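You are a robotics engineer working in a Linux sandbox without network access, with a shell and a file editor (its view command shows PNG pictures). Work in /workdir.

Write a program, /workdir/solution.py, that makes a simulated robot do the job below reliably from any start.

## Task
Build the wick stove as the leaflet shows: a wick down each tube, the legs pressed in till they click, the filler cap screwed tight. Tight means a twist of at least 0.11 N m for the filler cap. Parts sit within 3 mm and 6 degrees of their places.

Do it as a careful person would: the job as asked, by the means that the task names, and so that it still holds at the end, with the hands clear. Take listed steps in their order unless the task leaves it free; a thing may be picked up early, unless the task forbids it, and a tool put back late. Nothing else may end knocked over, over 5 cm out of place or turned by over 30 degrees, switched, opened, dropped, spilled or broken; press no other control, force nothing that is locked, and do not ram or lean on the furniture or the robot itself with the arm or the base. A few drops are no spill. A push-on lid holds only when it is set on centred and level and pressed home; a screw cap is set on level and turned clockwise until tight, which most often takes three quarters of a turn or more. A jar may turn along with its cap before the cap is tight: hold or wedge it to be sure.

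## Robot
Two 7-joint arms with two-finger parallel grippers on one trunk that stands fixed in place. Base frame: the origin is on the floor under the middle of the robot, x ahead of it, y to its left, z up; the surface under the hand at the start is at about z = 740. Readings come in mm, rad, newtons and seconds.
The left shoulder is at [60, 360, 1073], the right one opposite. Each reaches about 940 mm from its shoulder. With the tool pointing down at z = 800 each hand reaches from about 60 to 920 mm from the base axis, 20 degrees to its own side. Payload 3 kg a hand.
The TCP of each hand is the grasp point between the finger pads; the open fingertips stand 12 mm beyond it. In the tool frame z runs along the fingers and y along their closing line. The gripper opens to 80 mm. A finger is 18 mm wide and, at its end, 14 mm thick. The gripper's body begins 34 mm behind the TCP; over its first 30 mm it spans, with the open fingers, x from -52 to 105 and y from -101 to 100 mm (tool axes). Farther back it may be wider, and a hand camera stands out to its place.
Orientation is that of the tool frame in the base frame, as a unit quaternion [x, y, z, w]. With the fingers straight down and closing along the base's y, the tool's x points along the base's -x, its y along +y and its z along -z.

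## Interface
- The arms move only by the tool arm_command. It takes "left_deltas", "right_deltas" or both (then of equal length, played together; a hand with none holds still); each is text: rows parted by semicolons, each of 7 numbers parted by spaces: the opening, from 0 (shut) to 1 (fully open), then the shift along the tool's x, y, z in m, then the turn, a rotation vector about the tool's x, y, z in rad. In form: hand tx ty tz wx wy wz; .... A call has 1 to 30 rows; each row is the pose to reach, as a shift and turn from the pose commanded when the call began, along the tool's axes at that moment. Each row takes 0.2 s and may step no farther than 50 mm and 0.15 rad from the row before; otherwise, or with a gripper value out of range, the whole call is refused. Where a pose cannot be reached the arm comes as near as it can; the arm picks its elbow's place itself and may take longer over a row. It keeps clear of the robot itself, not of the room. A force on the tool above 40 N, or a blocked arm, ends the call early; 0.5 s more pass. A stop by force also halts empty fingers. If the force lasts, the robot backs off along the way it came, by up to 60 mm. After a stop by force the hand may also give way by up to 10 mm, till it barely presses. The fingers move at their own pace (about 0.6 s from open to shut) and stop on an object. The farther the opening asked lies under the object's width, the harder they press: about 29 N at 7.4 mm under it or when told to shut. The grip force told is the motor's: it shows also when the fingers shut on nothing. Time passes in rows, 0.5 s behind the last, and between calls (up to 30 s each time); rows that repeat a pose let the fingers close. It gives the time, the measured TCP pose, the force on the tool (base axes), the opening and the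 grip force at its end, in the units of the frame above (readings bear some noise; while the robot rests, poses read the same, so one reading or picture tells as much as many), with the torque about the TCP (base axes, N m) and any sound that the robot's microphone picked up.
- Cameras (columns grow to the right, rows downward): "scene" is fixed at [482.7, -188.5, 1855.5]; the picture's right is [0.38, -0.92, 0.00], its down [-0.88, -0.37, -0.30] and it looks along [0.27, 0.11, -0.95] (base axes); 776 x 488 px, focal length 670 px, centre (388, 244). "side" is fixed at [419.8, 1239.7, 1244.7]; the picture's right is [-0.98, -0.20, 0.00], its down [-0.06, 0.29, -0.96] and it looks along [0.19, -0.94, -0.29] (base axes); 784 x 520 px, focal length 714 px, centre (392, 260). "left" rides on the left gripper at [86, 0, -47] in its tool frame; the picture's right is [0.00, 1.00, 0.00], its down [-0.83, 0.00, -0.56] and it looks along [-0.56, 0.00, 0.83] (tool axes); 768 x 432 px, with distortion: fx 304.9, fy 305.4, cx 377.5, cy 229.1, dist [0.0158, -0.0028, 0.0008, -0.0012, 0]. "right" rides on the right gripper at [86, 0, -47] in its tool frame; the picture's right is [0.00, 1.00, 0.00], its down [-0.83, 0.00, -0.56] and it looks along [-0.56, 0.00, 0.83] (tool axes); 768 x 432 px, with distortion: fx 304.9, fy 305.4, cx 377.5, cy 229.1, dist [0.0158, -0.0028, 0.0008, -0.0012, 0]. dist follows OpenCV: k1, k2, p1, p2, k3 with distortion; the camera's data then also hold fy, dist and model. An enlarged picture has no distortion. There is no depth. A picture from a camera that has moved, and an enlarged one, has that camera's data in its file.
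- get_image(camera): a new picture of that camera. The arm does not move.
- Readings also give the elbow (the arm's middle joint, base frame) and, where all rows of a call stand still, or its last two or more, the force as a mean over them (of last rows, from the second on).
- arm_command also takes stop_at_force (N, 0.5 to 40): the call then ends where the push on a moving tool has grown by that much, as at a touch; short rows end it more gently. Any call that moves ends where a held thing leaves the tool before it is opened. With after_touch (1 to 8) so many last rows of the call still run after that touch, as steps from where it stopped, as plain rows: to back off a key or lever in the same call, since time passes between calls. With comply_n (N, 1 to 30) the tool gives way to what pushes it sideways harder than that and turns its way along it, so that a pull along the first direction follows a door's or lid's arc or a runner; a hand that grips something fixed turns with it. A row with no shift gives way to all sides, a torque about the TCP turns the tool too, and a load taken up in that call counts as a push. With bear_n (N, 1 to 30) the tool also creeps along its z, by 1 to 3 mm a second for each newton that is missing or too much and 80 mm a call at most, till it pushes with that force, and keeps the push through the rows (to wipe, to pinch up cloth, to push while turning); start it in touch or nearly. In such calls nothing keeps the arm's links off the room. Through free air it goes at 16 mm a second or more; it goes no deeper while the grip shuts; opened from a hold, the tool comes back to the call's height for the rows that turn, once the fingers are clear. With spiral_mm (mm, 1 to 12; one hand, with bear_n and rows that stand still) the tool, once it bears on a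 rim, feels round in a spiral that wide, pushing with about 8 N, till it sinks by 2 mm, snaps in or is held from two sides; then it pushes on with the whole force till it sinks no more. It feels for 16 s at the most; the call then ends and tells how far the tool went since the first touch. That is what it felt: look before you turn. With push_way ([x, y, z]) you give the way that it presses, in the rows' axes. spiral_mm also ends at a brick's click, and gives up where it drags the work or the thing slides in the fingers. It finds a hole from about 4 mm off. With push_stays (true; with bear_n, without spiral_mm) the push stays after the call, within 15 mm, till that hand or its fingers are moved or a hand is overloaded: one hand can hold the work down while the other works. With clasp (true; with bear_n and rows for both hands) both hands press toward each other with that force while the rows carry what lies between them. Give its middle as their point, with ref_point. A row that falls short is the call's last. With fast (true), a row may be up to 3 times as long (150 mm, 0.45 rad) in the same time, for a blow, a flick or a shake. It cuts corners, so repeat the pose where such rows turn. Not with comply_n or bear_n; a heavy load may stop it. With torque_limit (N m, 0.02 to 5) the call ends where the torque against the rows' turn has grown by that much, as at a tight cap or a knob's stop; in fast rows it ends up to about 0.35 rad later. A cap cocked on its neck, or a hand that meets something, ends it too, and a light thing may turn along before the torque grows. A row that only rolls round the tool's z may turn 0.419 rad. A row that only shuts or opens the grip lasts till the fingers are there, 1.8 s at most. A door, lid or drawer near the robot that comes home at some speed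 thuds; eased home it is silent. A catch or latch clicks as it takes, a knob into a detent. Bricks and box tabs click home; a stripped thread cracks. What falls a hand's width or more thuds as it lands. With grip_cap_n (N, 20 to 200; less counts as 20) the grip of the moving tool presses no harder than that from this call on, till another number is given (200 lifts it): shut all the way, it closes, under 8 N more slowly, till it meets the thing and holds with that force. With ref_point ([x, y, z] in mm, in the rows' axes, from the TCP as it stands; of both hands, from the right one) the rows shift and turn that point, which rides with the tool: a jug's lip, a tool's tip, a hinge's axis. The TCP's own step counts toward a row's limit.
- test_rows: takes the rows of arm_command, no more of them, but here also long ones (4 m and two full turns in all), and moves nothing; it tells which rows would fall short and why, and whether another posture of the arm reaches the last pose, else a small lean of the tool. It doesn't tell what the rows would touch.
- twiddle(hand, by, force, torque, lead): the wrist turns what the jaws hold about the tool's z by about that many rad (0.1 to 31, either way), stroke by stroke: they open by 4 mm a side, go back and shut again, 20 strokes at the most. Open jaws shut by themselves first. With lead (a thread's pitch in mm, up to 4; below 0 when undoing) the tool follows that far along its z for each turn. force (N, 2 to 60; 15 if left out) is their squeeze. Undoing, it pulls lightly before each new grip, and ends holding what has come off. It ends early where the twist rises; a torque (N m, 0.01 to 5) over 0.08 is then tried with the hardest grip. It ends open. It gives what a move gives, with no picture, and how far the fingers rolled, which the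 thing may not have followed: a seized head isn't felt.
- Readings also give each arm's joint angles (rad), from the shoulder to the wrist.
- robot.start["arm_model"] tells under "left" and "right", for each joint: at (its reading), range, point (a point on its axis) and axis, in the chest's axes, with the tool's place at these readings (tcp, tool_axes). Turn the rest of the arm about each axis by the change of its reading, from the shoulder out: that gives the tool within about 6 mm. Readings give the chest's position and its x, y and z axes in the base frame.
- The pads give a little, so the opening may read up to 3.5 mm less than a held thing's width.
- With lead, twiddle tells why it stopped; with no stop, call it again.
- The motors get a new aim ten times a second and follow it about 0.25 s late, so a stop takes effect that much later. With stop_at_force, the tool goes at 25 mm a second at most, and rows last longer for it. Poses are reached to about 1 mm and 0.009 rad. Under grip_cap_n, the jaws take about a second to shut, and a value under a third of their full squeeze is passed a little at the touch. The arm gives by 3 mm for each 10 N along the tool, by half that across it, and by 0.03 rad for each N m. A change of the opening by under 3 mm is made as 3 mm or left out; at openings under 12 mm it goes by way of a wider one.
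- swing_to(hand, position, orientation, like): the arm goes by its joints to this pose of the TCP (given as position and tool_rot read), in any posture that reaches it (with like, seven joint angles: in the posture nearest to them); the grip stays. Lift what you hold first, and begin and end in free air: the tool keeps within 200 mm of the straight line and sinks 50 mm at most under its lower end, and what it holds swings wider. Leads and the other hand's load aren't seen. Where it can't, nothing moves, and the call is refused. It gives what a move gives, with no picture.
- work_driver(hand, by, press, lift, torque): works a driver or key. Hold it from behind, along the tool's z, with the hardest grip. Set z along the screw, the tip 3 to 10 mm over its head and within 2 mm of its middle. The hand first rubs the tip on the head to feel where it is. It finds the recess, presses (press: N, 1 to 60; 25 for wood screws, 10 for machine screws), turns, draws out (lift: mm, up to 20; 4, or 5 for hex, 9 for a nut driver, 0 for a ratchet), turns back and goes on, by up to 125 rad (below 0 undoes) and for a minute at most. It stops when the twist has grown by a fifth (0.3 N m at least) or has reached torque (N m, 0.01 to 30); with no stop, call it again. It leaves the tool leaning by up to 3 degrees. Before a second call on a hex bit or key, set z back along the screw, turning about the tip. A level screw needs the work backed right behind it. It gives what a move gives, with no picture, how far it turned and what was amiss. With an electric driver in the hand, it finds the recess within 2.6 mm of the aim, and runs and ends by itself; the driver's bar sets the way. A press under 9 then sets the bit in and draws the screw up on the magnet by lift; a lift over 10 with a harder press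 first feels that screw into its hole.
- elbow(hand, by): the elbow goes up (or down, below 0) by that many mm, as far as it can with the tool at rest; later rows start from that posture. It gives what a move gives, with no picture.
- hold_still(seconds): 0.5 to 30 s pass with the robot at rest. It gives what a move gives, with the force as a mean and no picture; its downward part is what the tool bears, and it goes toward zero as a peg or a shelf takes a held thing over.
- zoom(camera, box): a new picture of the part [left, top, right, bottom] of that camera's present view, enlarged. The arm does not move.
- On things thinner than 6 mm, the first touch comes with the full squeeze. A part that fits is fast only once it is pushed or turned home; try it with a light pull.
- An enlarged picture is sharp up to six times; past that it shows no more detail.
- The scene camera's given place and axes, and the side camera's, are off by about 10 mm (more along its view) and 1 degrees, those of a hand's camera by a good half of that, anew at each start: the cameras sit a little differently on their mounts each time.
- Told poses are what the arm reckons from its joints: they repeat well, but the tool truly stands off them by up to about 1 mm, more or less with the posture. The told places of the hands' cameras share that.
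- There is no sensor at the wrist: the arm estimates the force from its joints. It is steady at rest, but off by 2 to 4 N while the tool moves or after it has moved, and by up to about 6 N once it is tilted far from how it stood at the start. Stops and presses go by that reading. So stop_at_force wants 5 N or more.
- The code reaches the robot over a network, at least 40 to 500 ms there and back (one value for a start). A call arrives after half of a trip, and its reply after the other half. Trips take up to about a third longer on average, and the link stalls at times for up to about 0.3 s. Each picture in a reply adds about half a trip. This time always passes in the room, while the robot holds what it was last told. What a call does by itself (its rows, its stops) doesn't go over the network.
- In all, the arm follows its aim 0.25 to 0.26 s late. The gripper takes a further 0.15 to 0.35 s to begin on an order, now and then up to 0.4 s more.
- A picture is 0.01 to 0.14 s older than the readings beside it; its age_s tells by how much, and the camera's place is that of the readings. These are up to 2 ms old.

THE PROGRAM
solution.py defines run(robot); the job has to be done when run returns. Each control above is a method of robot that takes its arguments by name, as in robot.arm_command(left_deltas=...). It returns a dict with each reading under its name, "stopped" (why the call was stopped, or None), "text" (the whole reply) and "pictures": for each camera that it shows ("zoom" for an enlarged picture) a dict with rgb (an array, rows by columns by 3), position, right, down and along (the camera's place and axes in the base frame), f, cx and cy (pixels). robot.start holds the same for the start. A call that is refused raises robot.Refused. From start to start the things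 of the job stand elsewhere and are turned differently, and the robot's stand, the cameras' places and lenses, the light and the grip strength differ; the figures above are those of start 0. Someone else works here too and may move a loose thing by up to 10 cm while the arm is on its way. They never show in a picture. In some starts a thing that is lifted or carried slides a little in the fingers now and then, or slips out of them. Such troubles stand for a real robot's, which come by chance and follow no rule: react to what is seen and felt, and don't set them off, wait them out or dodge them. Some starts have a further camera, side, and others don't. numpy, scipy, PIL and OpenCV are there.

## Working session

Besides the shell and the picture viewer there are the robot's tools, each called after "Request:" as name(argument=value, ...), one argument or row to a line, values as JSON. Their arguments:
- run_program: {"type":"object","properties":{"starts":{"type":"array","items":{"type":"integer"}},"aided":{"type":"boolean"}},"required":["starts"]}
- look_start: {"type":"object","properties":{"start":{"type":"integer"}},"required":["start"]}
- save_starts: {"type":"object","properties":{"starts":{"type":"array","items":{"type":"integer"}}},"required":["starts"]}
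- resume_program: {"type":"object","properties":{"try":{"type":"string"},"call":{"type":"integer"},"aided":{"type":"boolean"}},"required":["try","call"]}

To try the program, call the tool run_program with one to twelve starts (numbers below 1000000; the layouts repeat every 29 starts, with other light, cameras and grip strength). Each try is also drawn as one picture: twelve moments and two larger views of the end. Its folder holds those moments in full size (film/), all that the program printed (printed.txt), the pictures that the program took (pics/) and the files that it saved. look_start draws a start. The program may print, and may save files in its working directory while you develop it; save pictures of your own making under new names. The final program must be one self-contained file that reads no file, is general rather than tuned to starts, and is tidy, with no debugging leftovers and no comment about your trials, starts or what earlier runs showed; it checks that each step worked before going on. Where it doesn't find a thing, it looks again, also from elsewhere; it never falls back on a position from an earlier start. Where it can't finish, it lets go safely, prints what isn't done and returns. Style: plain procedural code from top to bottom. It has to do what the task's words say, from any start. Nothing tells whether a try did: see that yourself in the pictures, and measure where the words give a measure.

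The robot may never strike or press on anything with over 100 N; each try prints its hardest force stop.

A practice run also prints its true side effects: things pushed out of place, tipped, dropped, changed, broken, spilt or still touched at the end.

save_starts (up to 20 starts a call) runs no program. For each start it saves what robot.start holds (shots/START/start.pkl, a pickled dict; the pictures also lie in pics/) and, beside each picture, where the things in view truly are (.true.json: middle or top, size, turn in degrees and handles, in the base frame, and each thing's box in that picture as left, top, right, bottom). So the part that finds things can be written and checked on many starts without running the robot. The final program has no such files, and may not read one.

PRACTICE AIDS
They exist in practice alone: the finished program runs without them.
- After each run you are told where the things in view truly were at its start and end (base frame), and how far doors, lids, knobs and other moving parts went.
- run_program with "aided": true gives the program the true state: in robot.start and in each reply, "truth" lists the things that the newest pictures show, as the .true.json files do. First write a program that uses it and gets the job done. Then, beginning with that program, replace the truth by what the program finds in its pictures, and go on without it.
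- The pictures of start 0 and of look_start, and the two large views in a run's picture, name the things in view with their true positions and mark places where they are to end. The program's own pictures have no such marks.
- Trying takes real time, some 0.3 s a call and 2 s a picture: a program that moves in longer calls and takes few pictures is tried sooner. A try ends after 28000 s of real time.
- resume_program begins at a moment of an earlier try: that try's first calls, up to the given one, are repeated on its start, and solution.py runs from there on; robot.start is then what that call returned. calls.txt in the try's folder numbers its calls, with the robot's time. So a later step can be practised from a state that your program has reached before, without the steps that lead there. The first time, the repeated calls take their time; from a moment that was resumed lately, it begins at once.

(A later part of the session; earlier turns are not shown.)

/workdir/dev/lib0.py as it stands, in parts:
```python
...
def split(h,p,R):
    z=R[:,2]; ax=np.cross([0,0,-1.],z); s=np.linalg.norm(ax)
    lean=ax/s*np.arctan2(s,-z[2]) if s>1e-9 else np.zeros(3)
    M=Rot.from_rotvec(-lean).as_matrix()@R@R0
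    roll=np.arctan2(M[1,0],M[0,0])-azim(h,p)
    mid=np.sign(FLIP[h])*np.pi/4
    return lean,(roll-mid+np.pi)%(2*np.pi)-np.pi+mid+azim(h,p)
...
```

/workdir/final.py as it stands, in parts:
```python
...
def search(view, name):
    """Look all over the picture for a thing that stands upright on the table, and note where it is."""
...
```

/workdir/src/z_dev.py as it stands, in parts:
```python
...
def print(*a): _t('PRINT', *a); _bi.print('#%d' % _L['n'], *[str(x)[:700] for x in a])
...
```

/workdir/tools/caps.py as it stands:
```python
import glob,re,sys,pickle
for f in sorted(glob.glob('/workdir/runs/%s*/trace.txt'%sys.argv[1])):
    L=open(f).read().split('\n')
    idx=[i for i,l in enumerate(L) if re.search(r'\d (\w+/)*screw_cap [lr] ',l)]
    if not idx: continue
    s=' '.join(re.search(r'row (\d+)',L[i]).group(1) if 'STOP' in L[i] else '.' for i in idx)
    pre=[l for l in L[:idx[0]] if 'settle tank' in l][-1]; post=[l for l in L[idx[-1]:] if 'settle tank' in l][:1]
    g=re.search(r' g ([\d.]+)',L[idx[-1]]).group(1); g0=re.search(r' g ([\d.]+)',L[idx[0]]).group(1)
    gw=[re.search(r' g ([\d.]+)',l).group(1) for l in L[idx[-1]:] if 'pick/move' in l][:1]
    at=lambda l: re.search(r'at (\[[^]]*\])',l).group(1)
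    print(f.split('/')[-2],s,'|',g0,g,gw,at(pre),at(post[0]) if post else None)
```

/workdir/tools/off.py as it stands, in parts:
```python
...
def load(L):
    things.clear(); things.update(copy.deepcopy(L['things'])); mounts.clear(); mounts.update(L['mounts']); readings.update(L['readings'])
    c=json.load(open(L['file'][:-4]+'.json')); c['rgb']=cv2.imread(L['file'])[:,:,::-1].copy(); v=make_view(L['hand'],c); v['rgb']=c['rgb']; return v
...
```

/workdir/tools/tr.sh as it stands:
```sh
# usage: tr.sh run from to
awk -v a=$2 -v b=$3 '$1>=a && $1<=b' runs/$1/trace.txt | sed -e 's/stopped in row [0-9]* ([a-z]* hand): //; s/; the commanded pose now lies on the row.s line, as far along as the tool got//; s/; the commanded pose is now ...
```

View /workdir/runs/030_start93/film.png

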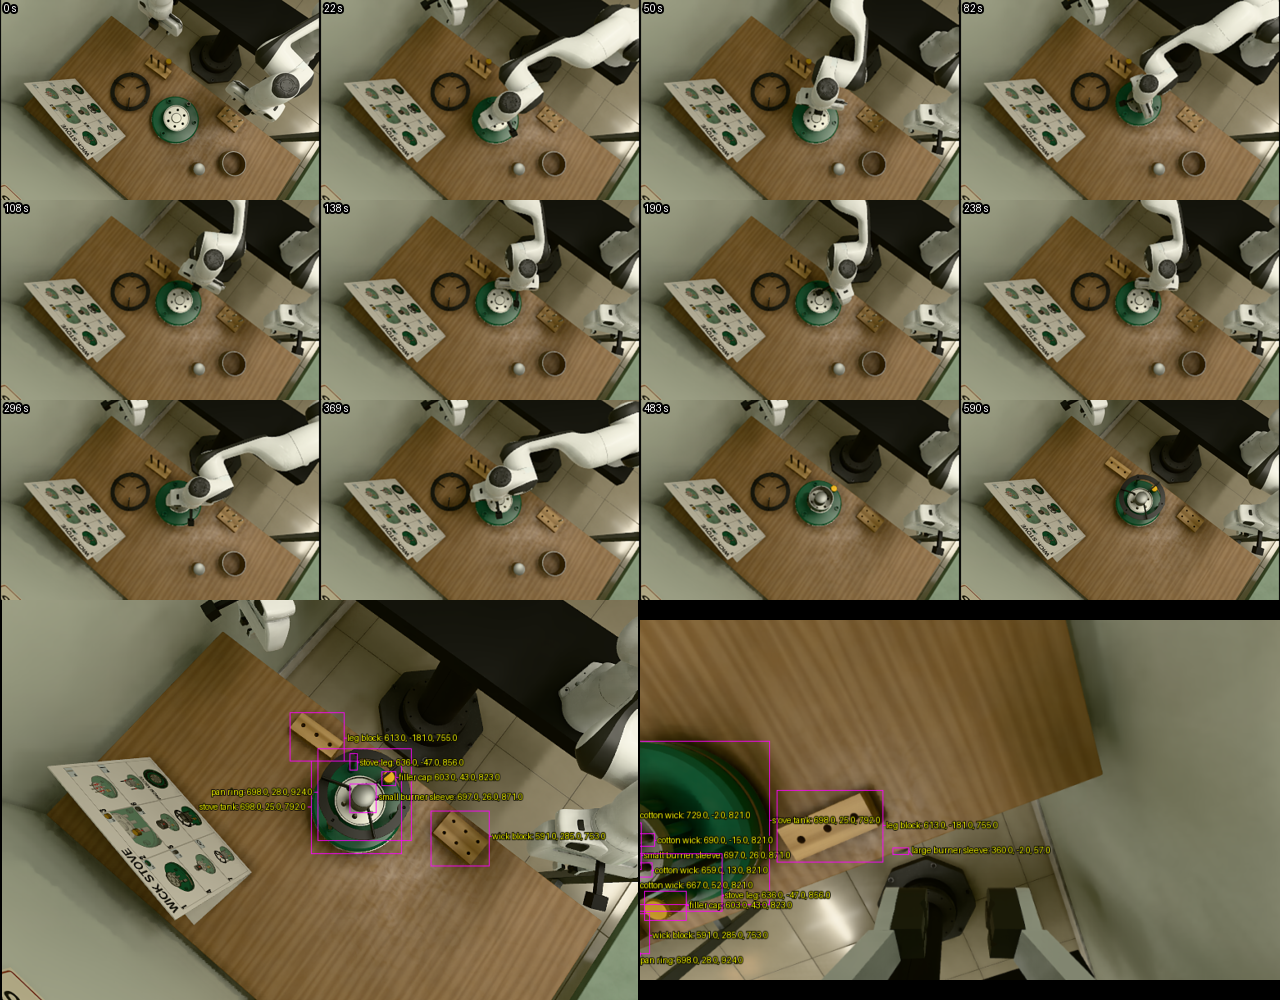

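```bash
cd /workdir && cat src/e_sight.py
```

```text
# ---------------------------------------------------------------- fitting shapes to pictures

CAMERA = np.array([[0, -0.827, -0.562, 86], [1, 0, 0, 0], [0, -0.562, 0.827, -47], [0, 0, 0, 1]])
# How freely a fit may shift a thing along x, y and z, and turn it about them.
ON_TABLE = (10, 10, 0, 0, 0, 0.1)
ANY_WAY = (20, 20, 20, 0.1, 0.1, 0.1)
IN_HAND = (1.5, 1, 1.5, 0.01, 0.02, 0.02)
IN_SEAT = (1, 1, 3, 0.02, 0.02, 0.02)


def take_view(robot, hand, points=None):
    """A picture from a hand's camera, enlarged to these points if there are any."""
    lens = robot.start['pictures'][hand]
    size = np.array(lens['rgb'].shape[1::-1])
    low, high = 0 * size, size
    if points is not None:
        points = apply(inverse(where(hand) @ CAMERA @ mounts.get(hand, np.eye(4))), points)
        pixels = points[:, :2] / points[:, 2:].clip(20) * lens['f'] + (lens['cx'], lens['cy'])
        low, high = (pixels.min(0) - 25).clip(0, size - 80), (pixels.max(0) + 25).clip(80, size)
    return make_view(hand, robot.zoom(camera=hand, box=[int(value) for value in (*low, *high)])['pictures']['zoom'])


def make_view(hand, picture):
    axes = np.c_[picture['right'], picture['down'], picture['along']]
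    red, green, blue = cv2.split(np.float32(picture['rgb']) + 20)
    half = readings[hand + '_width'] / 2
    fingers = [(x, side * (half + y), 0, radius, bottom, top) for side in (1, -1) for x, y, radius, bottom, top
               in ((-6, 4.5, 4, -9, 13), (6, 4.5, 4, -9, 13), (0, 11, 10.5, -9, 13), (0, 15, 14, -40, -9))]
    return dict(hand=hand, tool=where(hand), fingers=fingers,
                camera=frame(picture['position'], turn_of(axes)) @ mounts.get(hand, np.eye(4)),
                f=picture['f'], centre=np.float32([picture['cx'], picture['cy']]),
                tones=cv2.merge([(red + green + blue) / 3, 1.5 * (red - green), 1.2 * (green - blue)]))


def project(view, edges, poses):
    """The edges' pixels, their normals in the picture, and their points in the camera's axes."""
    seen_from, edges = np.float32(inverse(view['camera']) @ poses), np.float32(edges)
    points, tangents = apply(seen_from, edges[:, :3]), edges[:, 3:6] @ seen_from[..., :3, :3].swapaxes(-1, -2)
    normals = unit(np.cross(points, tangents))
    points += normals * edges[:, 6:]
    return points[..., :2] / points[..., 2:].clip(1) * view['f'] + view['centre'], unit(normals[..., :2]), points


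def framed(view, pixels):
    return ((pixels > 3) & (pixels < np.array(view['tones'].shape[1::-1]) - 4)).all(-1)


def sample(image, pixels):
    return cv2.remap(image, np.float32(pixels), None, cv2.INTER_LINEAR, borderMode=cv2.BORDER_REPLICATE)


def behind(view, points, pose, solids):
    """Which of these points, given in the camera's axes, the solids hide."""
    camera = inverse(pose) @ view['camera']
    eye, rays = camera[:3, 3], points @ camera[:3, :3].T
    hidden = np.zeros(len(points), bool)
    for x, y, inner, outer, bottom, top in solids:
        offset = eye[:2] - (x, y)
        span = np.sort(((bottom + 0.2, top - 0.2) - eye[2:]) / (rays[:, 2:] + 1e-9)).clip(0, 1)
        closest = (-rays[:, :2] @ offset / (length(rays[:, :2]) ** 2 + 1e-9)).clip(*span.T)
        radii = length(offset + np.c_[span, closest][..., None] * rays[:, None, :2])
        hidden |= (span[:, 0] < span[:, 1]) & (radii.min(1) < outer - 0.3) & (radii.max(1) > inner + 0.3)
    return hidden


def in_sight(view, edges, pose):
    """Those of the edges that neither the fingers nor any known thing hides."""
    pixels, _, points = project(view, edges, pose)
    shown = framed(view, pixels) & ~behind(view, points, view['tool'], view['fingers'])
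    for name in known():
        shown &= ~behind(view, points, where(name), SHAPES[kind(name)]['solids'])
    return edges[shown]


def edges_of(name, whole=False):
    """The edges of a thing in its own axes; with whole, also those of the parts that sit in it."""
    rows = []
    for member in family(name) if whole else [name]:
        pose, edges = inverse(where(name)) @ where(member), SHAPES[kind(member)]['edges']
        rows.append(np.c_[apply(pose, edges[:, :3]), edges[:, 3:6] @ pose[:3, :3].T, edges[:, 6]])
    return np.vstack(rows)


def edge_offsets(view, pixels, normals, reach):
    """How far along each normal the picture has a like edge, and whether it has one within reach."""
    blur = max(0.8, reach / 8)
    tones = cv2.GaussianBlur(view['tones'], (0, 0), blur)
    offsets = np.linspace(-reach, reach, 33)
    spots = pixels[:, None] + normals[:, None] * offsets[:, None]
    light = sample(tones, spots)[..., 0].mean(1, keepdims=True)
    across, along = [length(sample(tones, spots + step) - sample(tones, spots - step)) / light
                     for step in (0.7 * blur * normals[:, None], 0.7 * blur * normals[:, None, ::-1] * (1, -1))]
    before, here, after = across[:, :-2], across[:, 1:-1], across[:, 2:]
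    peaks = (here >= before) & (here > after) & (here > np.maximum(0.03, 1.7 * along[:, 1:-1]))
    exact = offsets[1:-1] + peaks * reach / 32 * (before - after) / np.minimum(before - 2 * here + after, -1e-6)
    best = np.arange(len(pixels)), np.argmax(peaks * np.sqrt(here) * np.exp(-(exact / reach) ** 2), 1)
    return exact[best], peaks[best]


def misfit(view, edges, pose, pivot, reach):
    """Per edge: how a shift and turn about the pivot moves it, how far off it is, if it is seen, and a pixel's size."""
    pixels, normals, points = project(view, edges, pose)
    grain = points[:, 2] / view['f']
    offsets, found = edge_offsets(view, pixels, normals, max(2, reach / grain.mean()))
    camera = inverse(pivot) @ view['camera']
    pulls = np.c_[normals, -(normals * points[:, :2]).sum(1) / points[:, 2]] @ camera[:3, :3].T
    return np.c_[pulls, np.cross(apply(camera, points), pulls)], offsets * grain, found, grain


def fit(views, name, freedom, reaches=(2.5, 1.5, 1, 0.8), pivot=None, whole=False):
    """Move a thing's noted pose onto its edges in the pictures. Give the share of them that match, and their count."""
    pivot = frame(middle(name)) if pivot is None else pivot
    sights = [(view, in_sight(view, edges_of(name, whole), where(name))) for view in views]
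    sights = [(view, edges) for view, edges in sights if len(edges) >= 12]
    if not sights:
        return 0, 0
    stiffness, total = (np.array(freedom) + 1e-6) ** -2.0, np.zeros(6)
    for reach in reaches:
        misfits = [misfit(view, edges, where(name), pivot, reach) for view, edges in sights]
        slopes, offsets, found, grain = map(np.concatenate, zip(*misfits))
        step, noise = np.zeros(6), np.maximum(0.7 * grain, reach / 3)
        for _ in range(5):
            weighted = slopes.T * found / (noise ** 2 + (offsets - slopes @ step) ** 2) / 4
            step = np.linalg.solve(weighted @ slopes + np.diag(stiffness), weighted @ offsets - stiffness * total)
        total += step
        note(name, pivot @ frame(step[:3], step[3:]) @ inverse(pivot) @ where(name))
    return np.mean(found & (abs(offsets - slopes @ step) < np.maximum(grain, 0.5))), len(found)


def fronting(view, edges, poses):
    """Which edges of a round part are on its near side or its near end, in each of these poses."""
    rays = apply(inverse(poses), [view['camera'][:3, 3]]) - edges[:, :3]
    return (rays[..., 2] * (edges[:, 2] - edges[:, 2].mean()) > 0) | ((rays * edges[:, :3])[..., :2].sum(-1) >= 0)


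def agreement(view, edges, poses, tolerance, front_only=False):
    """For each of many poses, how well the picture's edges run along the shape's."""
    depth = np.median(project(view, edges, thinned(poses, 50))[2][..., 2])
    blur = max(0.8, 0.4 * tolerance * view['f'] / max(depth, 80))
    tones = cv2.GaussianBlur(view['tones'], (0, 0), blur)
    gx, gy = cv2.Sobel(tones, -1, 1, 0, scale=blur / 8), cv2.Sobel(tones, -1, 0, 1, scale=blur / 8)
    xx, yy, xy = (gx * gx).sum(2), (gy * gy).sum(2), (gx * gy).sum(2)
    ways = cv2.merge([xx - yy, 2 * xy]) / (xx + yy + (0.025 * tones[..., 0]) ** 2)[..., None]
    ways = cv2.GaussianBlur(ways, (0, 0), blur)
    ways[[0, -1]] = ways[:, [0, -1]] = 0
    scores = []
    for batch in np.array_split(poses, 1 + len(poses) // 2000):
        pixels, normals, _ = project(view, edges, batch)
        (nx, ny), (cosine, sine) = normals.T, sample(ways, pixels).T
        weights = fronting(view, edges, batch).T + 0.01 if front_only else None
        scores.append(np.average(cosine * (nx * nx - ny * ny) + sine * 2 * nx * ny, 0, weights))
    return np.concatenate(scores)


def best_two(scores):
    """The mean of the two best views' scores, since a thing may be hidden in the others."""
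    return np.sort(scores, 0)[-2:].mean(0)


def best_poses(views, edges, poses, tolerance, count, front_only=False):
    """The poses that agree best with the views, the best first."""
    if not len(poses):
        return poses
    scores = best_two([agreement(view, edges, poses, tolerance, front_only) for view in views])
    return poses[np.argsort(-scores)[:count]]


def evidence(views, name, poses, tolerance):
    """For poses close to the noted one: how much the edges in sight speak for each, or else against it."""
    total = np.zeros(len(poses))
    for view in views:
        edges = in_sight(view, edges_of(name), where(name))
        if len(edges):
            total += len(edges) * (agreement(view, edges, poses, tolerance) - 0.3)
    return total


def colour_mask(view, name):
    """Where the picture has the colour of this thing."""
    _, low, high = COLOURS[kind(name)]
    light, red, yellow = cv2.split(cv2.GaussianBlur(view['tones'], (0, 0), 1))
    colours = cv2.merge([light / np.median(light), red / light, yellow / light])
    return np.float32(((colours > low) & (colours < high)).all(2))


def colour_fits(view, name):
    if kind(name) not in COLOURS:
        return True
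    pixels = project(view, in_sight(view, COLOURS[kind(name)][0], where(name)), where(name))[0]
    return len(pixels) > 0 and sample(colour_mask(view, name), pixels[None]).mean() > 0.45


# ---------------------------------------------------------------- finding things in pictures

def settle(view, name, span, turn):
    """Fit a thing that is within span and turn of its noted pose, at the same height."""
    calibrated, centre = view['hand'] in mounts, centre_of(name)
    edges = in_sight(view, edges_of(name, True), where(name))
    if len(edges) < 20:
        return 0, 0
    yaws, lifts = np.arange(-turn, turn + 0.01, 0.05), [0] if calibrated else range(-24, 25, 6)
    poses = poses_around(where(name) @ centre, span, 3, yaws, lifts) @ inverse(centre)
    note(name, best_poses([view], edges, best_poses([view], thinned(edges, 60), poses, 3, 1000), 3, 1)[0])
    if not calibrated:
        fit([view], name, ANY_WAY, (5, 4, 3))
    return fit([view], name, ON_TABLE if calibrated else ANY_WAY, whole=name.endswith('block'))


def find_neck(view):
    """Of the three ways in which the tank fits the picture, take the one that puts its neck, bare or capped, right."""
    poses = where('tank') @ upright(yaw=np.radians([0, 120, 240]))
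    scores = np.max([agreement(view, mark, poses, 1) for mark in (NECK, bevel(97, 0, 94, 14, 15.9, 3))], 0)
    note('tank', poses[scores.argmax()])
    return scores.max() > 0.4


def search(view, name):
    """Look all over the picture for a thing that stands upright on the table, and note where it is."""
    repeats, heights, before = SHAPES[kind(name)]['repeats'], height_map(name), things[name]
    note(name, upright(*view['camera'][:2, 3], TABLE, yaw_of(before[1])), 'room')
    edges = edges_of(name, True)
    edges = edges[(edges[:, 2] > 12) & (concentric(edges) | (repeats == 2))]
    poses = poses_around(where(name), 600, 5, np.arange(-1.55, 1.6, 0.1) if repeats == 2 else [0])
    tops = project(view, np.array([[0, 0, edges[:, 2].max(), 1, 0, 0, 0]]), poses)[0][:, 0]
    poses = poses[framed(view, tops) & (clearance(heights, poses[:, None, :3, 3]) > -1)]
    poses = best_poses([view], thinned(edges, 300), best_poses([view], thinned(edges, 30), poses, 5, 8000), 5, 8000)
    best, best_support = before, 0.62
    for pose in distinct(name, poses, 4, 15):
        note(name, pose)
        support, count = settle(view, name, 6, 0.1 if repeats in (0, 2) else np.pi / 3)
        support *= min(1, count / (0.4 * len(edges_of(name)))) * colour_fits(view, name)
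        if support > best_support and (name != 'tank' or find_neck(view)):
            best, best_support = things[name], support
    things[name] = best
    return best is not before


def distinct(name, poses, count, spacing=10):
    """The first few poses of a thing that differ in where its middle is or how its axis lies."""
    chosen, middles, axes, left = [], middle(name, poses), poses[:, :3, 2], np.ones(len(poses), bool)
    while left.any() and len(chosen) < count:
        chosen.append(left.argmax())
        left &= length(middles - middles[chosen[-1]]) + 30 * length(np.cross(axes, axes[chosen[-1]])) > spacing
    return poses[chosen]


def concentric(edges):
    """Which edges look the same however their thing is turned about its axis."""
    return abs((edges[:, :2] * edges[:, 3:5]).sum(1)) < 1


def resting_poses(name, spot, span=160, step=4):
    """The poses near a spot in which a fallen part could have come to rest, on the table or on other things."""
    slopes, ways = np.arange(0, 181, 7.5), np.radians(np.arange(0, 360, 7.5))
    attitudes, points = combined(upright(yaw=ways), sloped(slopes)), skin(name)
    size, rim = 2 * span // step, 120 // step
    xs, ys = (spot[axis] - span + step * np.arange(-rim, size + rim) for axis in (0, 1))
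    ground = -clearance(minimum_filter(height_map(name), 3 if name == 'ring' else 7), grid(xs, ys, 0)[:, None])
    windows = np.lib.stride_tricks.sliding_window_view(np.float32(ground).reshape(len(ys), len(xs)), (size, size))
    levels = []
    for attitude in attitudes:
        x, y, z = np.float32(apply(attitude, points)).T
        under = windows[np.int32(np.round(y / step)) + rim, np.int32(np.round(x / step)) + rim]
        levels.append((under - z[:, None, None]).max(0))
    levels = np.reshape(levels, (len(ways), len(slopes), -1))
    stable = levels < minimum_filter(levels, (1, 3, 1)) + 0.3
    stable[16 if SHAPES[kind(name)]['repeats'] else 1:, [0, -1]] = False
    way, slope, cell = np.nonzero(stable)
    poses = np.float32(attitudes)[way * len(slopes) + slope]
    poses[:, :3, 3] = grid(xs[rim:-rim], ys[rim:-rim], 0)[cell] + np.outer(levels[stable], UP)
    return poses @ np.float32(inverse(centre_of(name)))


def likely_poses(views, name, poses):
    """Sift these poses of a part by colour, then by edges, down to a handful."""
    spots, edges, centre = thinned(COLOURS[kind(name)][0], 6), edges_of(name), centre_of(name)
    masks, shares = [colour_mask(view, name) for view in views], []
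    for batch in np.array_split(poses, 1 + len(poses) // 20000):
        shares += [best_two([sample(mask, project(view, spots, batch)[0]).mean(1) for view, mask in zip(views, masks)])]
    edges, tolerance = edges[concentric(edges)], 1.7 + length(skin(name)).max() / 30
    poses = best_poses(views, thinned(edges, 40), poses[np.concatenate(shares) > 0.4], tolerance, 6000, True)
    poses = distinct(name, best_poses(views, edges, poses, tolerance, 6000, True), 40)
    nudges = np.random.default_rng(0).normal(size=(2, 400, 3))
    nudges = centre @ frame(2 * nudges[0], nudges[1] * (0.07, 0.07, 0)) @ inverse(centre)
    poses = combined(poses, combined(nudges, ends(name)))
    return distinct(name, best_poses(views, edges, poses, 0.6 * tolerance, len(poses), True), 10)


def search_fallen(views, name, poses):
    """Of these poses, note the one in which the part best fits the views, and tell whether there is one."""
    lengthwise = raised(np.eye(4), np.linspace(-0.2, 0.2, 41) * SHAPES[kind(name)]['height'])
    variants = combined(lengthwise, upright(yaw=np.radians(range(0, 120 if name == 'ring' else 1, 2))))
    best, most = things[name], 0
    for pose in likely_poses(views, name, poses):
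        note(name, pose, 'room')
        fit(views, name, ANY_WAY, (4, 3, 2))
        for way_up in where(name) @ ends(name):
            note(name, way_up)
            note(name, way_up @ variants[evidence(views, name, way_up @ variants, 1.5).argmax()])
            support, count = fit(views, name, ANY_WAY)
            weight = evidence(views, name, where(name)[None], 0.7)[0] * (1 if abs(gap_under(name)) < 2 else 0.6)
            if support > 0.55 and count >= 30 and weight > most:
                best, most = things[name], weight
    things[name] = best
    return most > 0
```

```bash
cd /workdir && bash tools/tr.sh 030_start93 293 345; python - <<'EOF'
import pickle
V=pickle.load(open('/workdir/runs/030_start93/views.pkl','rb'))
for v in V:
    if v['n']>=290:
        print(v['n'],v['hand'],[(t['centre'],t['tilt']) for t in v['truth'] or [] if 'large' in t['name']])
EOF
ls runs/030_start93/pics | tail -30 | head -12; ls runs/030_start93/film
```

```text
293 466.9 measure_held large sleeve 1.0 at [772,416,965] tilt 1 true-est [0,0,-0] tilt 1 0s
294 466.9 set_in/travel/move l [698,-30,994] F [-0,1,-1] w 3.2 g 41.1 
295 470.4 set_in/travel/move l [698,-31,952] F [-1,1,-0] w 3.2 g 40.7 
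296 471.4 measure_held large sleeve 1.0 at [698,23,923] tilt 0 true-est [-0,-0,-0] tilt 0 0s
297 471.4 settle tank [0.85,306] at [700,24,792] tilt 0 true-est [-0,-0,-0] tilt 0 0s
298 471.4 set_in/move l [699,-30,925] F [0,0,0] w 3.2 g 41.2 
299 473.5 set_in/feel l [699,-30,899] F [1,2,1] w 3.2 g 40.9 STOP force
300 476.5 leave/let_go/set_jaws l [699,-30,899] F [1,2,1] w 15.2 g 0.1 
301 477.7 let_go/rise/move l [698,-30,943] F [-0,0,-2] w 15.2 g 0.1 
302 478.9 settle tank [0.85,291] at [700,24,792] tilt 0 true-est [-0,-0,-0] tilt 0 0s
302 478.9 sits large sleeve 1.0 at [701,24,870] tilt 0 true-est [-0,-0,-0] tilt 0 0s
302 478.9 plan leg 1 right tilt 10 tank [1] 0.2s
303 478.9 make_way/park/move l [601,419,1061] F [-2,0,-2] w 15.2 g 0.1 
304 482.8 grasp/travel/move r [611,-136,944] F [-0,0,-0] w 25.9 g 0.1 
305 484.9 settle leg block [0.84,341] at [613,-181,755] tilt 0 true-est [0,0,-0] tilt 0 0s
306 484.9 pick/grasp/move r [611,-136,896] F [-1,-0,0] w 25.9 g 0.1 
307 486.6 settle leg block [0.84,340] at [613,-181,755] tilt 0 true-est [0,0,0] tilt 0 0s
308 486.6 pick/grasp/feel r [611,-136,846] F [-3,0,-0] w 25.9 g 0.0 
309 490.8 pick/grasp/set_jaws r [611,-136,846] F [-3,0,-0] w 10.9 g 41.5 
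310 492.2 pick/move r [611,-136,876] F [-2,0,-1] w 10.9 g 40.9 
311 493.6 pick/rise/move r [612,-136,1028] F [-2,1,-1] w 10.9 g 41.0 
312 495.8 measure_held leg 1 1.0 at [612,-137,995] tilt 0 true-est [0,-0,-0] tilt 0 0s
313 495.8 set_in/travel/move r [669,113,1028] F [-1,0,-2] w 10.9 g 40.9 
314 498.7 set_in/travel/move r [669,113,945] F [-2,0,-0] w 10.9 g 41.0 
315 499.9 measure_held leg 1 1.0 at [669,114,911] tilt 0 true-est [0,-0,0] tilt 1 0s
316 499.9 settle tank [0.92,209] at [699,24,792] tilt 0 true-est [-0,0,-0] tilt 0 0s
317 499.9 set_in/move r [667,112,918] F [-1,-0,-2] w 10.9 g 41.3 
318 502.1 set_in/feel r [667,112,891] F [-1,0,-0] w 10.9 g 41.2 STOP force
319 504.9 leave/press/feel r [666,114,890] F [-3,3,0] w 10.9 g 41.3 STOP force heard: snap
320 506.4 leave/let_go/set_jaws r [667,112,890] F [-2,1,0] w 25.9 g 0.1 heard: thud,thud
321 507.8 let_go/rise/move r [667,113,955] F [-1,2,-0] w 25.9 g 0.0 
322 509.2 settle tank [0.92,194] at [698,25,792] tilt 0 true-est [-0,-0,-0] tilt 0 0s
322 509.2 sits leg 1 1.0 at [666,115,855] tilt 0 true-est [0,-0,1] tilt 0 0s
322 509.2 plan leg 2 right tilt 20 tank [1] 0.2s
323 509.2 grasp/travel/move r [611,-182,955] F [-2,0,-0] w 25.9 g 0.1 
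324 512.1 settle leg block [0.88,275] at [613,-181,755] tilt 0 true-est [0,0,-0] tilt 0 0s
325 512.1 pick/grasp/move r [613,-181,896] F [-2,1,-0] w 25.9 g 0.0 
326 513.7 settle leg block [0.86,268] at [613,-181,755] tilt 0 true-est [0,0,-0] tilt 0 0s
327 513.7 pick/grasp/feel r [612,-180,846] F [-2,0,-1] w 25.9 g 0.0 
328 518.0 pick/grasp/set_jaws r [612,-180,846] F [-2,0,-1] w 10.1 g 41.6 
329 519.3 pick/move r [612,-181,875] F [-2,1,-1] w 10.9 g 41.2 
330 520.7 pick/rise/move r [612,-180,1040] F [-3,1,-1] w 10.9 g 41.0 
331 523.1 measure_held leg 2 1.0 at [613,-181,1006] tilt 0 true-est [0,0,-0] tilt 0 0s
332 523.1 set_in/travel/move r [635,-46,1037] F [-0,0,-1] w 10.9 g 41.2 
333 526.2 set_in/travel/move r [635,-46,945] F [-2,0,-2] w 10.9 g 41.6 
334 527.4 measure_held leg 2 1.0 at [636,-46,911] tilt 0 true-est [0,0,-0] tilt 0 0s
335 527.4 settle tank [0.94,214] at [697,25,792] tilt 0 true-est [0,-0,-0] tilt 0 0s
336 527.4 set_in/move r [635,-47,918] F [-1,-0,-1] w 10.9 g 41.1 
337 529.5 set_in/feel r [635,-46,891] F [-0,-0,0] w 10.9 g 41.1 STOP force
338 532.5 leave/press/feel r [635,-47,890] F [-1,-0,0] w 10.9 g 40.8 STOP force heard: snap
339 533.9 leave/let_go/set_jaws r [635,-47,890] F [-1,0,0] w 25.9 g 0.1 
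340 535.2 let_go/rise/move r [635,-46,956] F [-2,1,-0] w 25.9 g 0.0 
341 536.6 settle tank [0.89,209] at [697,25,792] tilt 0 true-est [0,-0,0] tilt 0 0s
341 536.6 sits leg 2 1.0 at [635,-47,855] tilt 0 true-est [0,-0,0] tilt 0 0s
341 536.6 plan leg 3 right tilt 10 tank [1] 0.1s
342 536.6 grasp/travel/move r [613,-225,955] F [-1,-0,-1] w 25.9 g 0.0 
343 538.9 settle leg block [0,206] at [613,-181,755] tilt 0 true-est [0,-0,-0] tilt 0 0s
344 538.9 pick/grasp/move r [613,-225,896] F [-1,0,-1] w 25.9 g 0.1 
345 540.5 settle leg block [0.89,205] at [613,-181,755] tilt 0 true-est [0,0,0] tilt 0 0s
293 left [([772.0, 416.0, 964.0], 1)]
296 left [([698.0, 23.0, 923.0], 0)]
297 left [([698.0, 24.0, 923.0], 0)]
302 left [([700.0, 24.0, 870.0], 0)]
305 right [([700.0, 24.0, 870.0], 0)]
307 right [([700.0, 24.0, 870.0], 0)]
312 right [([700.0, 24.0, 870.0], 0)]
315 right [([700.0, 24.0, 870.0], 0)]
316 right [([700.0, 24.0, 870.0], 0)]
322 right [([360.0, -2.0, 57.0], 90)]
324 right [([360.0, -2.0, 57.0], 90)]
326 right [([360.0, -2.0, 57.0], 90)]
331 right [([360.0, -2.0, 57.0], 90)]
334 right [([360.0, -2.0, 57.0], 90)]
335 right [([360.0, -2.0, 57.0], 90)]
341 right [([360.0, -2.0, 57.0], 90)]
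343 right [([360.0, -2.0, 57.0], 90)]
345 right [([360.0, -2.0, 57.0], 90)]
350 right [([360.0, -2.0, 57.0], 90)]
353 right [([360.0, -2.0, 57.0], 90)]
354 right [([360.0, -2.0, 57.0], 90)]
359 right [([360.0, -2.0, 57.0], 90)]
361 right [([360.0, -2.0, 57.0], 90)]
363 right [([360.0, -2.0, 57.0], 90)]
368 right [([360.0, -2.0, 57.0], 90)]
370 right [([360.0, -2.0, 57.0], 90)]
371 right [([360.0, -2.0, 57.0], 90)]
376 right [([360.0, -2.0, 57.0], 90)]
378_zoom.json
378_zoom.png
379_zoom.json
379_zoom.png
386_zoom.json
386_zoom.png
388_zoom.json
388_zoom.png
390_zoom.json
390_zoom.png
395_zoom.json
395_zoom.png
00_0s.png
01_22s.png
02_50s.png
03_82s.png
04_108s.png
05_138s.png
06_190s.png
07_238s.png
08_296s.png
09_369s.png
10_483s.png
11_590s.png
```

```bash
cd /workdir && grep -c "snap" runs/*/trace.txt | awk -F: '{s+=$2} END {print s, "snaps"}'; grep -A2 "snap" runs/*/trace.txt | grep thud | cut -c1-200; grep -n "^31[6-9]\|^32[01]" runs/030_start93/trace.txt | cut -c1-260; python - <<'EOF'
import pickle
V=pickle.load(open('/workdir/runs/030_start93/views.pkl','rb'))
for v in V:
    if v['n'] in (316,322):
        print(v['n'],v['hand'])
        for t in v['truth']: print('   ',t['name'],t['centre'],t.get('turn'),t['tilt'])
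        print(v['readings']['right_tool_rot'])
print(V[-1]['truth'][0])
EOF
ls runs/030_start93/pics | grep png | tr '\n' ' '
```

```text
189 snaps
runs/030_start93/trace.txt-320  506.4 leave/let_go/set_jaws r [667.5, 112.7, 890.1] F [-2.8, 1.7, 0.0] Mz 0.04 w 25.9 g 0.1 q [0.5, 1.0, 0.4, 1.1, -0.5, 1.2, -1.3]  heard: thud, thud
340:316  499.9   settle tank [0.92, 209.0] at [699.0, 24.0, 792.0] tilt 0 true-est [-0.3, 0.3, -0.0] tilt 0 0s
341:317  499.9 set_in/move r [667.8, 112.7, 918.4] F [-1.4, -0.8, -2.1] Mz -0.06 w 10.9 g 41.3 q [0.5, 0.9, 0.4, 1.1, -0.5, 1.2, -1.3] 
342:318  502.1 set_in/feel r [667.5, 112.9, 891.7] F [-1.8, 0.0, -0.3] Mz 0.19 w 10.9 g 41.2 q [0.5, 1.0, 0.4, 1.1, -0.5, 1.2, -1.3] STOP stopped in row 11 (right hand): the force on the tool changed by as much as was asked; the commanded pose now lies on the 
343:319  504.9 leave/press/feel r [666.8, 114.8, 890.3] F [-3.3, 3.5, 0.5] Mz 0.03 w 10.9 g 41.3 q [0.5, 1.0, 0.4, 1.1, -0.5, 1.2, -1.3] STOP stopped in row 4 (right hand): the force on the tool changed by as much as was asked; the commanded pose now lies on t
344:320  506.4 leave/let_go/set_jaws r [667.5, 112.7, 890.1] F [-2.8, 1.7, 0.0] Mz 0.04 w 25.9 g 0.1 q [0.5, 1.0, 0.4, 1.1, -0.5, 1.2, -1.3]  heard: thud, thud
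345:321  507.8 let_go/rise/move r [667.3, 113.1, 955.5] F [-1.3, 2.0, -0.7] Mz -0.12 w 25.9 g 0.0 q [0.5, 0.9, 0.4, 1.1, -0.5, 1.3, -1.4] 
316 right
    stove tank [699.0, 24.0, 792.0] None 0
    cotton wick [660.0, 10.0, 822.0] None 0
    cotton wick [692.0, -16.0, 821.0] None 0
    cotton wick [731.0, -3.0, 821.0] None 0
    cotton wick [738.0, 38.0, 821.0] None 0
    cotton wick [668.0, 50.0, 821.0] None 0
    cotton wick [707.0, 65.0, 821.0] None 0
    small burner sleeve [699.0, 23.0, 871.0] None 0
    large burner sleeve [700.0, 24.0, 870.0] None 0
    pan ring [808.0, -213.0, 755.0] None 0
    filler cap [604.0, 42.0, 823.0] None 0
    stove leg [670.0, 114.0, 911.0] None 1
    stove leg [613.0, -181.0, 811.0] None 0
    stove leg [615.0, -226.0, 811.0] None 0
    wick block [591.0, 285.0, 753.0] None 0
    leg block [613.0, -181.0, 755.0] None 0
[0.9, -0.427, 0.079, 0.032]
322 right
    stove tank [698.0, 25.0, 792.0] None 0
    cotton wick [659.0, 12.0, 821.0] None 0
    cotton wick [690.0, -16.0, 821.0] None 0
    cotton wick [729.0, -2.0, 821.0] None 0
    cotton wick [736.0, 39.0, 821.0] None 0
    cotton wick [667.0, 52.0, 821.0] None 0
    cotton wick [706.0, 65.0, 822.0] None 0
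    small burner sleeve [697.0, 26.0, 871.0] None 0
    large burner sleeve [360.0, -2.0, 57.0] None 90
    pan ring [808.0, -213.0, 755.0] None 0
    filler cap [603.0, 44.0, 823.0] None 0
    stove leg [667.0, 115.0, 856.0] None 0
    stove leg [613.0, -181.0, 811.0] None 0
    stove leg [615.0, -226.0, 811.0] None 0
    wick block [591.0, 285.0, 753.0] None 0
    leg block [613.0, -181.0, 755.0] None 0
[0.902, -0.422, 0.08, 0.037]
{'name': 'stove tank', 'centre': [698.0, 25.0, 792.0], 'size': [238.0, 238.0, 104.0], 'yaw': -101.0, 'tilt': 0, 'foot_top_z': [740.0, 844.0]}
000_left.png 000_right.png 000_scene.png 000_side.png 007_zoom.png 011_zoom.png 016_zoom.png 021_zoom.png 027_zoom.png 032_zoom.png 037_zoom.png 043_zoom.png 046_zoom.png 055_zoom.png 061_zoom.png 063_zoom.png 069_zoom.png 073_zoom.png 074_zoom.png 083_zoom.png 188_zoom.png 192_zoom.png 194_zoom.png 199_zoom.png 203_zoom.png 204_zoom.png 209_zoom.png 211_zoom.png 213_zoom.png 219_zoom.png 222_zoom.png 223_zoom.png 228_zoom.png 231_zoom.png 233_zoom.png 238_zoom.png 241_zoom.png 242_zoom.png 248_zoom.png 250_zoom.png 252_zoom.png 257_zoom.png 261_zoom.png 262_zoom.png 267_zoom.png 269_zoom.png 271_zoom.png 277_zoom.png 280_zoom.png 281_zoom.png 286_zoom.png 288_zoom.png 290_zoom.png 296_zoom.png 299_zoom.png 300_zoom.png 305_zoom.png 307_zoom.png 310_zoom.png 315_zoom.png 318_zoom.png 319_zoom.png 325_zoom.png 328_zoom.png 330_zoom.png 335_zoom.png 338_zoom.png 339_zoom.png 344_zoom.png 348_zoom.png 350_zoom.png 355_zoom.png 358_zoom.png 359_zoom.png 366_zoom.png 368_zoom.png 370_zoom.png 375_zoom.png 378_zoom.png 379_zoom.png 386_zoom.png 388_zoom.png 390_zoom.png 395_zoom.png 398_zoom.png 399_zoom.png 404_zoom.png 406_zoom.png 409_zoom.png 414_zoom.png 416_zoom.png 417_zoom.png 422_zoom.png 
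```

```bash
cd /workdir && cat > tools/jolts.py <<'EOF'
import glob,re,pickle,sys,numpy as np
rows=[]
for f in sorted(glob.glob('/workdir/runs/*/trace.txt')):
    if len(sys.argv)>1 and not f.split('/')[-2].startswith(tuple(sys.argv[1:])): continue
    L=open(f).read().split('\n')
    try: V=pickle.load(open(f.replace('trace.txt','views.pkl'),'rb'))
    except Exception: continue
    for i,l in enumerate(L):
        if 'heard: snap' in l:
            n=int(l.split()[0])
            a=[v for v in V if v['n']<=n and v['truth']]; b=[v for v in V if v['n']>n and v['truth']]
            if not a or not b: continue
            a,b=a[-1]['truth'],b[0]['truth']
            def g(T,nm):
                t=[t for t in T if nm in t['name']]; return t[0] if t else None
            r=[]
            for nm in ('tank','small','large'):
                x,y=g(a,nm),g(b,nm)
                r+= [np.nan,np.nan] if not x or not y else [np.linalg.norm(np.subtract(x['centre'],y['centre'])),(y['yaw']-x['yaw']+180)%360-180]
            P=[eval(re.search(r' [lr] (\[[^]]*\])',k).group(1)) for k in L[i-1:i+1] if re.search(r' [lr] (\[[^]]*\])',k)]
            tl=[re.findall(r'tilt (\d+)',k) for k in L[:i] if 'measure_held leg' in k][-1:]
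            rows.append((f.split('/')[-2],n,l.split()[2][-10:],np.round(r,0).tolist(),np.round(np.subtract(P[-1],P[0]),1).tolist(),tl))
print(len(rows))
R=np.array([r[3] for r in rows]); 
for k,nm in enumerate(['tank d','tank yaw','small d','small yaw','large d','large yaw']):
    print(nm,np.nanpercentile(abs(R[:,k]),[50,75,90,95,99,100]))
for r in rows:
    if np.nanmax(np.abs(r[3]))>=3: print(*r)
EOF
python tools/jolts.py
```

```text
189
tank d [  0.   0.   1.   1.   1. 100.]
tank yaw [ 0.  0.  0.  1.  1. 16.]
small d [  0.     0.     1.     1.     1.36 100.  ]
small yaw [ 0.    0.    0.    0.    1.12 15.  ]
large d [  0.   0.   1.   1.  13. 882.]
large yaw [  0.     0.     0.     1.     9.36 111.  ]
015_start0 667 press/feel [100.0, 16.0, 100.0, 15.0, 101.0, 12.0] [-0.2, -0.3, -1.2] [['0', '0']]
023_start64 308 et_in/feel [1.0, -1.0, 0.0, 0.0, 1.0, -9.0] [0.4, -0.7, -27.3] [['0', '0']]
030_start41 319 press/feel [0.0, 0.0, 1.0, 1.0, 1.0, 4.0] [-0.7, -0.3, -1.2] [['0', '0']]
030_start93 319 press/feel [1.0, 0.0, 4.0, 2.0, 882.0, -111.0] [-0.7, 1.9, -1.4] [['0', '1']]
```

```bash
cd /workdir && cat >> tools/jolts.py <<'EOF'
S=np.array([np.hypot(*r[4][:2]) for r in rows]); print(np.percentile(S,[50,75,90,95,99,100]))
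for r,s in zip(rows,S):
    if s>1.1: print(*r)
import collections; print(collections.Counter(r[2] for r in rows), collections.Counter(str(r[5]) for r in rows))
EOF
python tools/jolts.py | tail -22; grep -n "^31[2-6]" runs/030_start93/trace.txt | cut -c1-160; grep -n zoom runs/030_start93/calls.txt | sed -n '68,76p'
```

```text
189
tank d [  0.   0.   1.   1.   1. 100.]
tank yaw [ 0.  0.  0.  1.  1. 16.]
small d [  0.     0.     1.     1.     1.36 100.  ]
small yaw [ 0.    0.    0.    0.    1.12 15.  ]
large d [  0.   0.   1.   1.  13. 882.]
large yaw [  0.     0.     0.     1.     9.36 111.  ]
015_start0 667 press/feel [100.0, 16.0, 100.0, 15.0, 101.0, 12.0] [-0.2, -0.3, -1.2] [['0', '0']]
023_start64 308 et_in/feel [1.0, -1.0, 0.0, 0.0, 1.0, -9.0] [0.4, -0.7, -27.3] [['0', '0']]
030_start41 319 press/feel [0.0, 0.0, 1.0, 1.0, 1.0, 4.0] [-0.7, -0.3, -1.2] [['0', '0']]
030_start93 319 press/feel [1.0, 0.0, 4.0, 2.0, 882.0, -111.0] [-0.7, 1.9, -1.4] [['0', '1']]
[0.42426407 0.64031242 0.80990484 0.9486833  1.21976029 2.02484567]
014_start3 266 press/feel [0.0, 0.0, 0.0, 0.0, 0.0, 0.0] [0.4, -1.1, -1.4] []
014_start8 267 press/feel [0.0, 0.0, 0.0, 0.0, 0.0, 0.0] [-0.1, -1.2, -1.1] []
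023_start61 306 et_in/feel [0.0, 0.0, 0.0, 0.0, 0.0, 0.0] [1.0, 0.6, -27.3] [['0', '0']]
027_start88 290 press/feel [1.0, 0.0, 1.0, 0.0, 0.0, 0.0] [1.0, 0.5, -1.1] [['0', '0']]
029_start59 338 et_in/feel [0.0, 0.0, 1.0, 0.0, 0.0, 0.0] [0.3, -1.3, -27.5] [['0', '0']]
030_start93 319 press/feel [1.0, 0.0, 4.0, 2.0, 882.0, -111.0] [-0.7, 1.9, -1.4] [['0', '1']]
Counter({'press/feel': 167, 'et_in/feel': 19, 'lower/feel': 3}) Counter({"[['0', '0']]": 147, '[]': 23, "[['0', '1']]": 13, "[['1', '0']]": 4, "[['1', '1']]": 2})
336:312  495.8   measure_held leg 1 1.0 at [612.0, -137.0, 995.0] tilt 0 true-est [0.4, -0.3, -0.5] tilt 0 0s
337:313  495.8 set_in/travel/move r [669.6, 113.3, 1028.8] F [-1.2, 0.0, -2.0] Mz -0.04 w 10.9 g 40.9 q [0.5, 0.9, 0.4, 0.9, -0.5, 1.4, -1.4] 
338:314  498.7 set_in/travel/move r [669.3, 113.6, 945.5] F [-2.6, 0.1, -0.8] Mz 0.03 w 10.9 g 41.0 q [0.5, 0.9, 0.4, 1.1, -0.5, 1.3, -1.4] 
339:315  499.9   measure_held leg 1 1.0 at [669.0, 114.0, 911.0] tilt 0 true-est [0.8, -0.2, 0.1] tilt 1 0s
340:316  499.9   settle tank [0.92, 209.0] at [699.0, 24.0, 792.0] tilt 0 true-est [-0.3, 0.3, -0.0] tilt 0 0s
312:312 495.9 s zoom
315:315 500.0 s zoom
316:316 500.5 s zoom
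322:322 509.3 s zoom
324:324 512.2 s zoom
326:326 513.8 s zoom
331:331 523.2 s zoom
334:334 527.5 s zoom
335:335 527.9 s zoom
```

```bash
cd /workdir && bash tools/tr.sh 030_start94 386 422; python tools/caps.py 030 | cut -c1-300
```

```text
386 640.6 pick/rise/move r [813,-184,962] F [2,1,-3] w 5.0 g 29.4 
387 643.0 measure_held ring 1.0 at [817,-240,958] tilt 0 true-est [-2,1,-0] tilt 0 0s
388 643.0 set_in/travel/move r [734,5,977] F [2,0,-2] w 5.0 g 29.1 
389 647.9 measure_held ring 1.0 at [784,33,972] tilt 0 true-est [0,-2,0] tilt 0 0s
390 647.9 settle tank [0.81,27] at [783,33,792] tilt 0 true-est [1,0,0] tilt 0 0s
391 647.9 set_in/move r [735,2,951] F [1,0,-1] w 5.0 g 28.6 
392 650.3 set_in/feel r [735,4,928] F [3,1,3] w 5.0 g 29.0 
393 652.8 set_in/feel r [734,4,928] F [4,1,-0] w 5.0 g 29.3 
394 653.6 leave/let_go/set_jaws r [734,4,928] F [0,1,0] w 22.1 g 0.0 
395 655.1 let_go/rise/move r [734,3,975] F [1,1,-2] w 22.1 g 0.1 
396 656.4 settle tank [0.43,21] at [782,32,792] tilt 0 true-est [2,0,-0] tilt 0 0s
397 656.4 search tank 0.0 lost 1s
398 656.4 park/rise/move r [734,4,1009] F [0,0,-1] w 22.1 g 0.2 
399 659.1 make_way/park/move r [600,-379,1061] F [0,1,1] w 22.1 g 0.1 
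400 662.9 find/travel/move l [619,230,1090] F [0,2,0] w 79.4 g 0.1 
401 665.0 search tank 0.0 lost 1s
402 665.0 make_way/park/move l [600,419,1059] F [-0,-0,-0] w 79.4 g 0.1 
403 668.6 find/travel/move r [620,-230,1090] F [0,3,2] w 79.9 g 0.0 
404 671.3 search tank 0.0 lost 1s
405 671.3 make_way/park/move r [599,-379,1059] F [2,1,1] w 79.9 g 0.1 
406 675.6 find/travel/move l [780,301,1089] F [-0,0,1] w 79.4 g 0.0 
407 677.6 search tank 0.0 lost 1s
408 677.6 make_way/park/move l [600,418,1058] F [0,-1,0] w 79.4 g 0.2 
409 681.3 find/travel/move r [760,-299,1090] F [0,0,1] w 79.9 g 0.1 
410 683.1 search tank 0.0 lost 1s
411 683.1 make_way/park/move r [600,-380,1059] F [1,1,0] w 79.9 g 0.3 
412 686.6 find/travel/move l [559,420,1090] F [-0,0,0] w 79.4 g 0.1 
413 688.2 search tank 0.0 lost 1s
414 688.2 find/travel/move l [559,60,1091] F [-0,2,0] w 79.4 g 0.0 
415 693.0 search tank 0.0 lost 1s
416 693.0 make_way/park/move l [601,420,1059] F [1,0,0] w 79.4 g 0.1 
417 697.5 find/travel/move r [560,-379,1089] F [1,3,0] w 79.9 g 0.0 
418 699.0 search tank 0.0 lost 1s
419 699.0 find/travel/move r [730,-60,1090] F [0,1,-0] w 79.9 g 0.0 
420 703.6 search tank 0.0 lost 2s
420 703.6 PRINT the tank is not where it was
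421 703.6 make_way/park/move r [599,-380,1058] F [2,3,1] w 79.9 g 0.0 
422 708.1 find/travel/move l [619,229,1090] F [1,2,0] w 79.4 g 0.1 
030_start124 . . 5 . . . 4 . 12 7 2 2 2 3 3 3 3 3 4 3 3 | 25.9 17.1 ['25.6'] [718.0, 29.0, 792.0] [718.0, 28.0, 792.0]
030_start125 . 3 . . . 4 . 6 . . 2 4 4 2 4 4 4 | 16.3 15.0 ['26.9'] [697.0, 61.0, 792.0] [697.0, 60.0, 792.0]
030_start126 . . . . 9 . . . 3 3 3 2 2 2 3 3 2 3 3 2 | 22.6 22.0 ['22.1'] [703.0, -28.0, 792.0] [703.0, -28.0, 792.0]
030_start127 . 3 . 3 . 4 2 . . 10 12 11 3 2 2 2 2 4 3 2 4 2 | 21.8 17.9 ['35.4'] [745.0, -29.0, 792.0] [745.0, -29.0, 792.0]
030_start41 12 . 3 . . . 3 4 11 . 6 3 3 4 2 2 2 2 2 3 2 2 2 | 19.6 20.4 ['20.0'] [690.0, 60.0, 792.0] [689.0, 61.0, 792.0]
030_start93 . . . . 3 . 9 . 9 5 3 2 3 3 2 3 2 2 3 3 3 3 | 21.9 17.4 ['41.1'] [699.0, 24.0, 792.0] [699.0, 25.0, 792.0]
030_start94 . 3 4 . 7 . . . . . . 4 . . 6 . 4 2 3 2 2 2 2 2 2 2 2 2 | 17.7 17.7 ['28.9'] [785.0, 34.0, 792.0] [783.0, 32.0, 792.0]
030_start95 . 7 . 8 4 12 . 6 3 . 3 12 2 2 2 2 2 2 2 2 2 2 2 2 | 20.4 19.1 ['33.0'] [719.0, 28.0, 792.0] [719.0, 27.0, 792.0]
```

```bash
cd /workdir && ls tools; cat tools/load*.py 2>/dev/null | head -60; for f in runs/02[3-9]*/trace.txt runs/030*/trace.txt; do grep -A12 "measure_held ring" $f | grep "settle tank" | grep -o "\[[0-9.]*, [0-9.]*\] at" | tr -d '\n' | sed 's/ at//g; s/\.0\]/]/g'; echo -n " | "; done
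```

```text
caps.py
dims.py
ed.py
elb.py
ev.sh
jolts.py
mc.py
mkdrop.sh
mont.py
odd.py
off.py
tr.sh
vis.py
[0.8, 87][0.62, 74] | [0.86, 65][0.75, 55] | [0.89, 63][0.82, 51] | [0.88, 73][0.79, 62] | [0.84, 97][0.76, 90] | [0.81, 162][0.71, 147] | [0.88, 103][0.71, 97] | [0.86, 248][0.81, 166] | [0.84, 104][0.79, 95] | [0.82, 213][0.86, 137] | [0.88, 104][0.78, 85] | [0.85, 101][0.71, 92] | [0.87, 92][0.68, 93] |  | [0.88, 236][0.86, 169] | [0.82, 171][0.82, 159] | [0.88, 77][0.73, 62] | [0.86, 124][0.77, 115] | [0.87, 99][0.78, 88] | [0.88, 74][0.72, 65] | [0.89, 98][0.82, 91] | [0.86, 91][0.73, 82] | [0.91, 128][0.78, 116] | [0.89, 64][0.84, 50] |  | [0.86, 235][0.89, 166] | [0.85, 102][0.74, 102] | [0.91, 116][0.8, 105] | [0.9, 80][0.78, 64] | [0.87, 113][0.75, 92] | [0.87, 91][0.76, 70] | [0.87, 75][0.67, 52] |  | [0.85, 109][0.79, 106] | [0.91, 86][0.81, 73] | [0.86, 224][0.82, 164] | [0.86, 263][0.79, 257] | [0.92, 93][0.81, 79] | [0.84, 108][0.78, 96] | [0.95, 63][0.75, 51] | [0.81, 27][0.43, 21] | [0.83, 120][0.79, 110] | 
```

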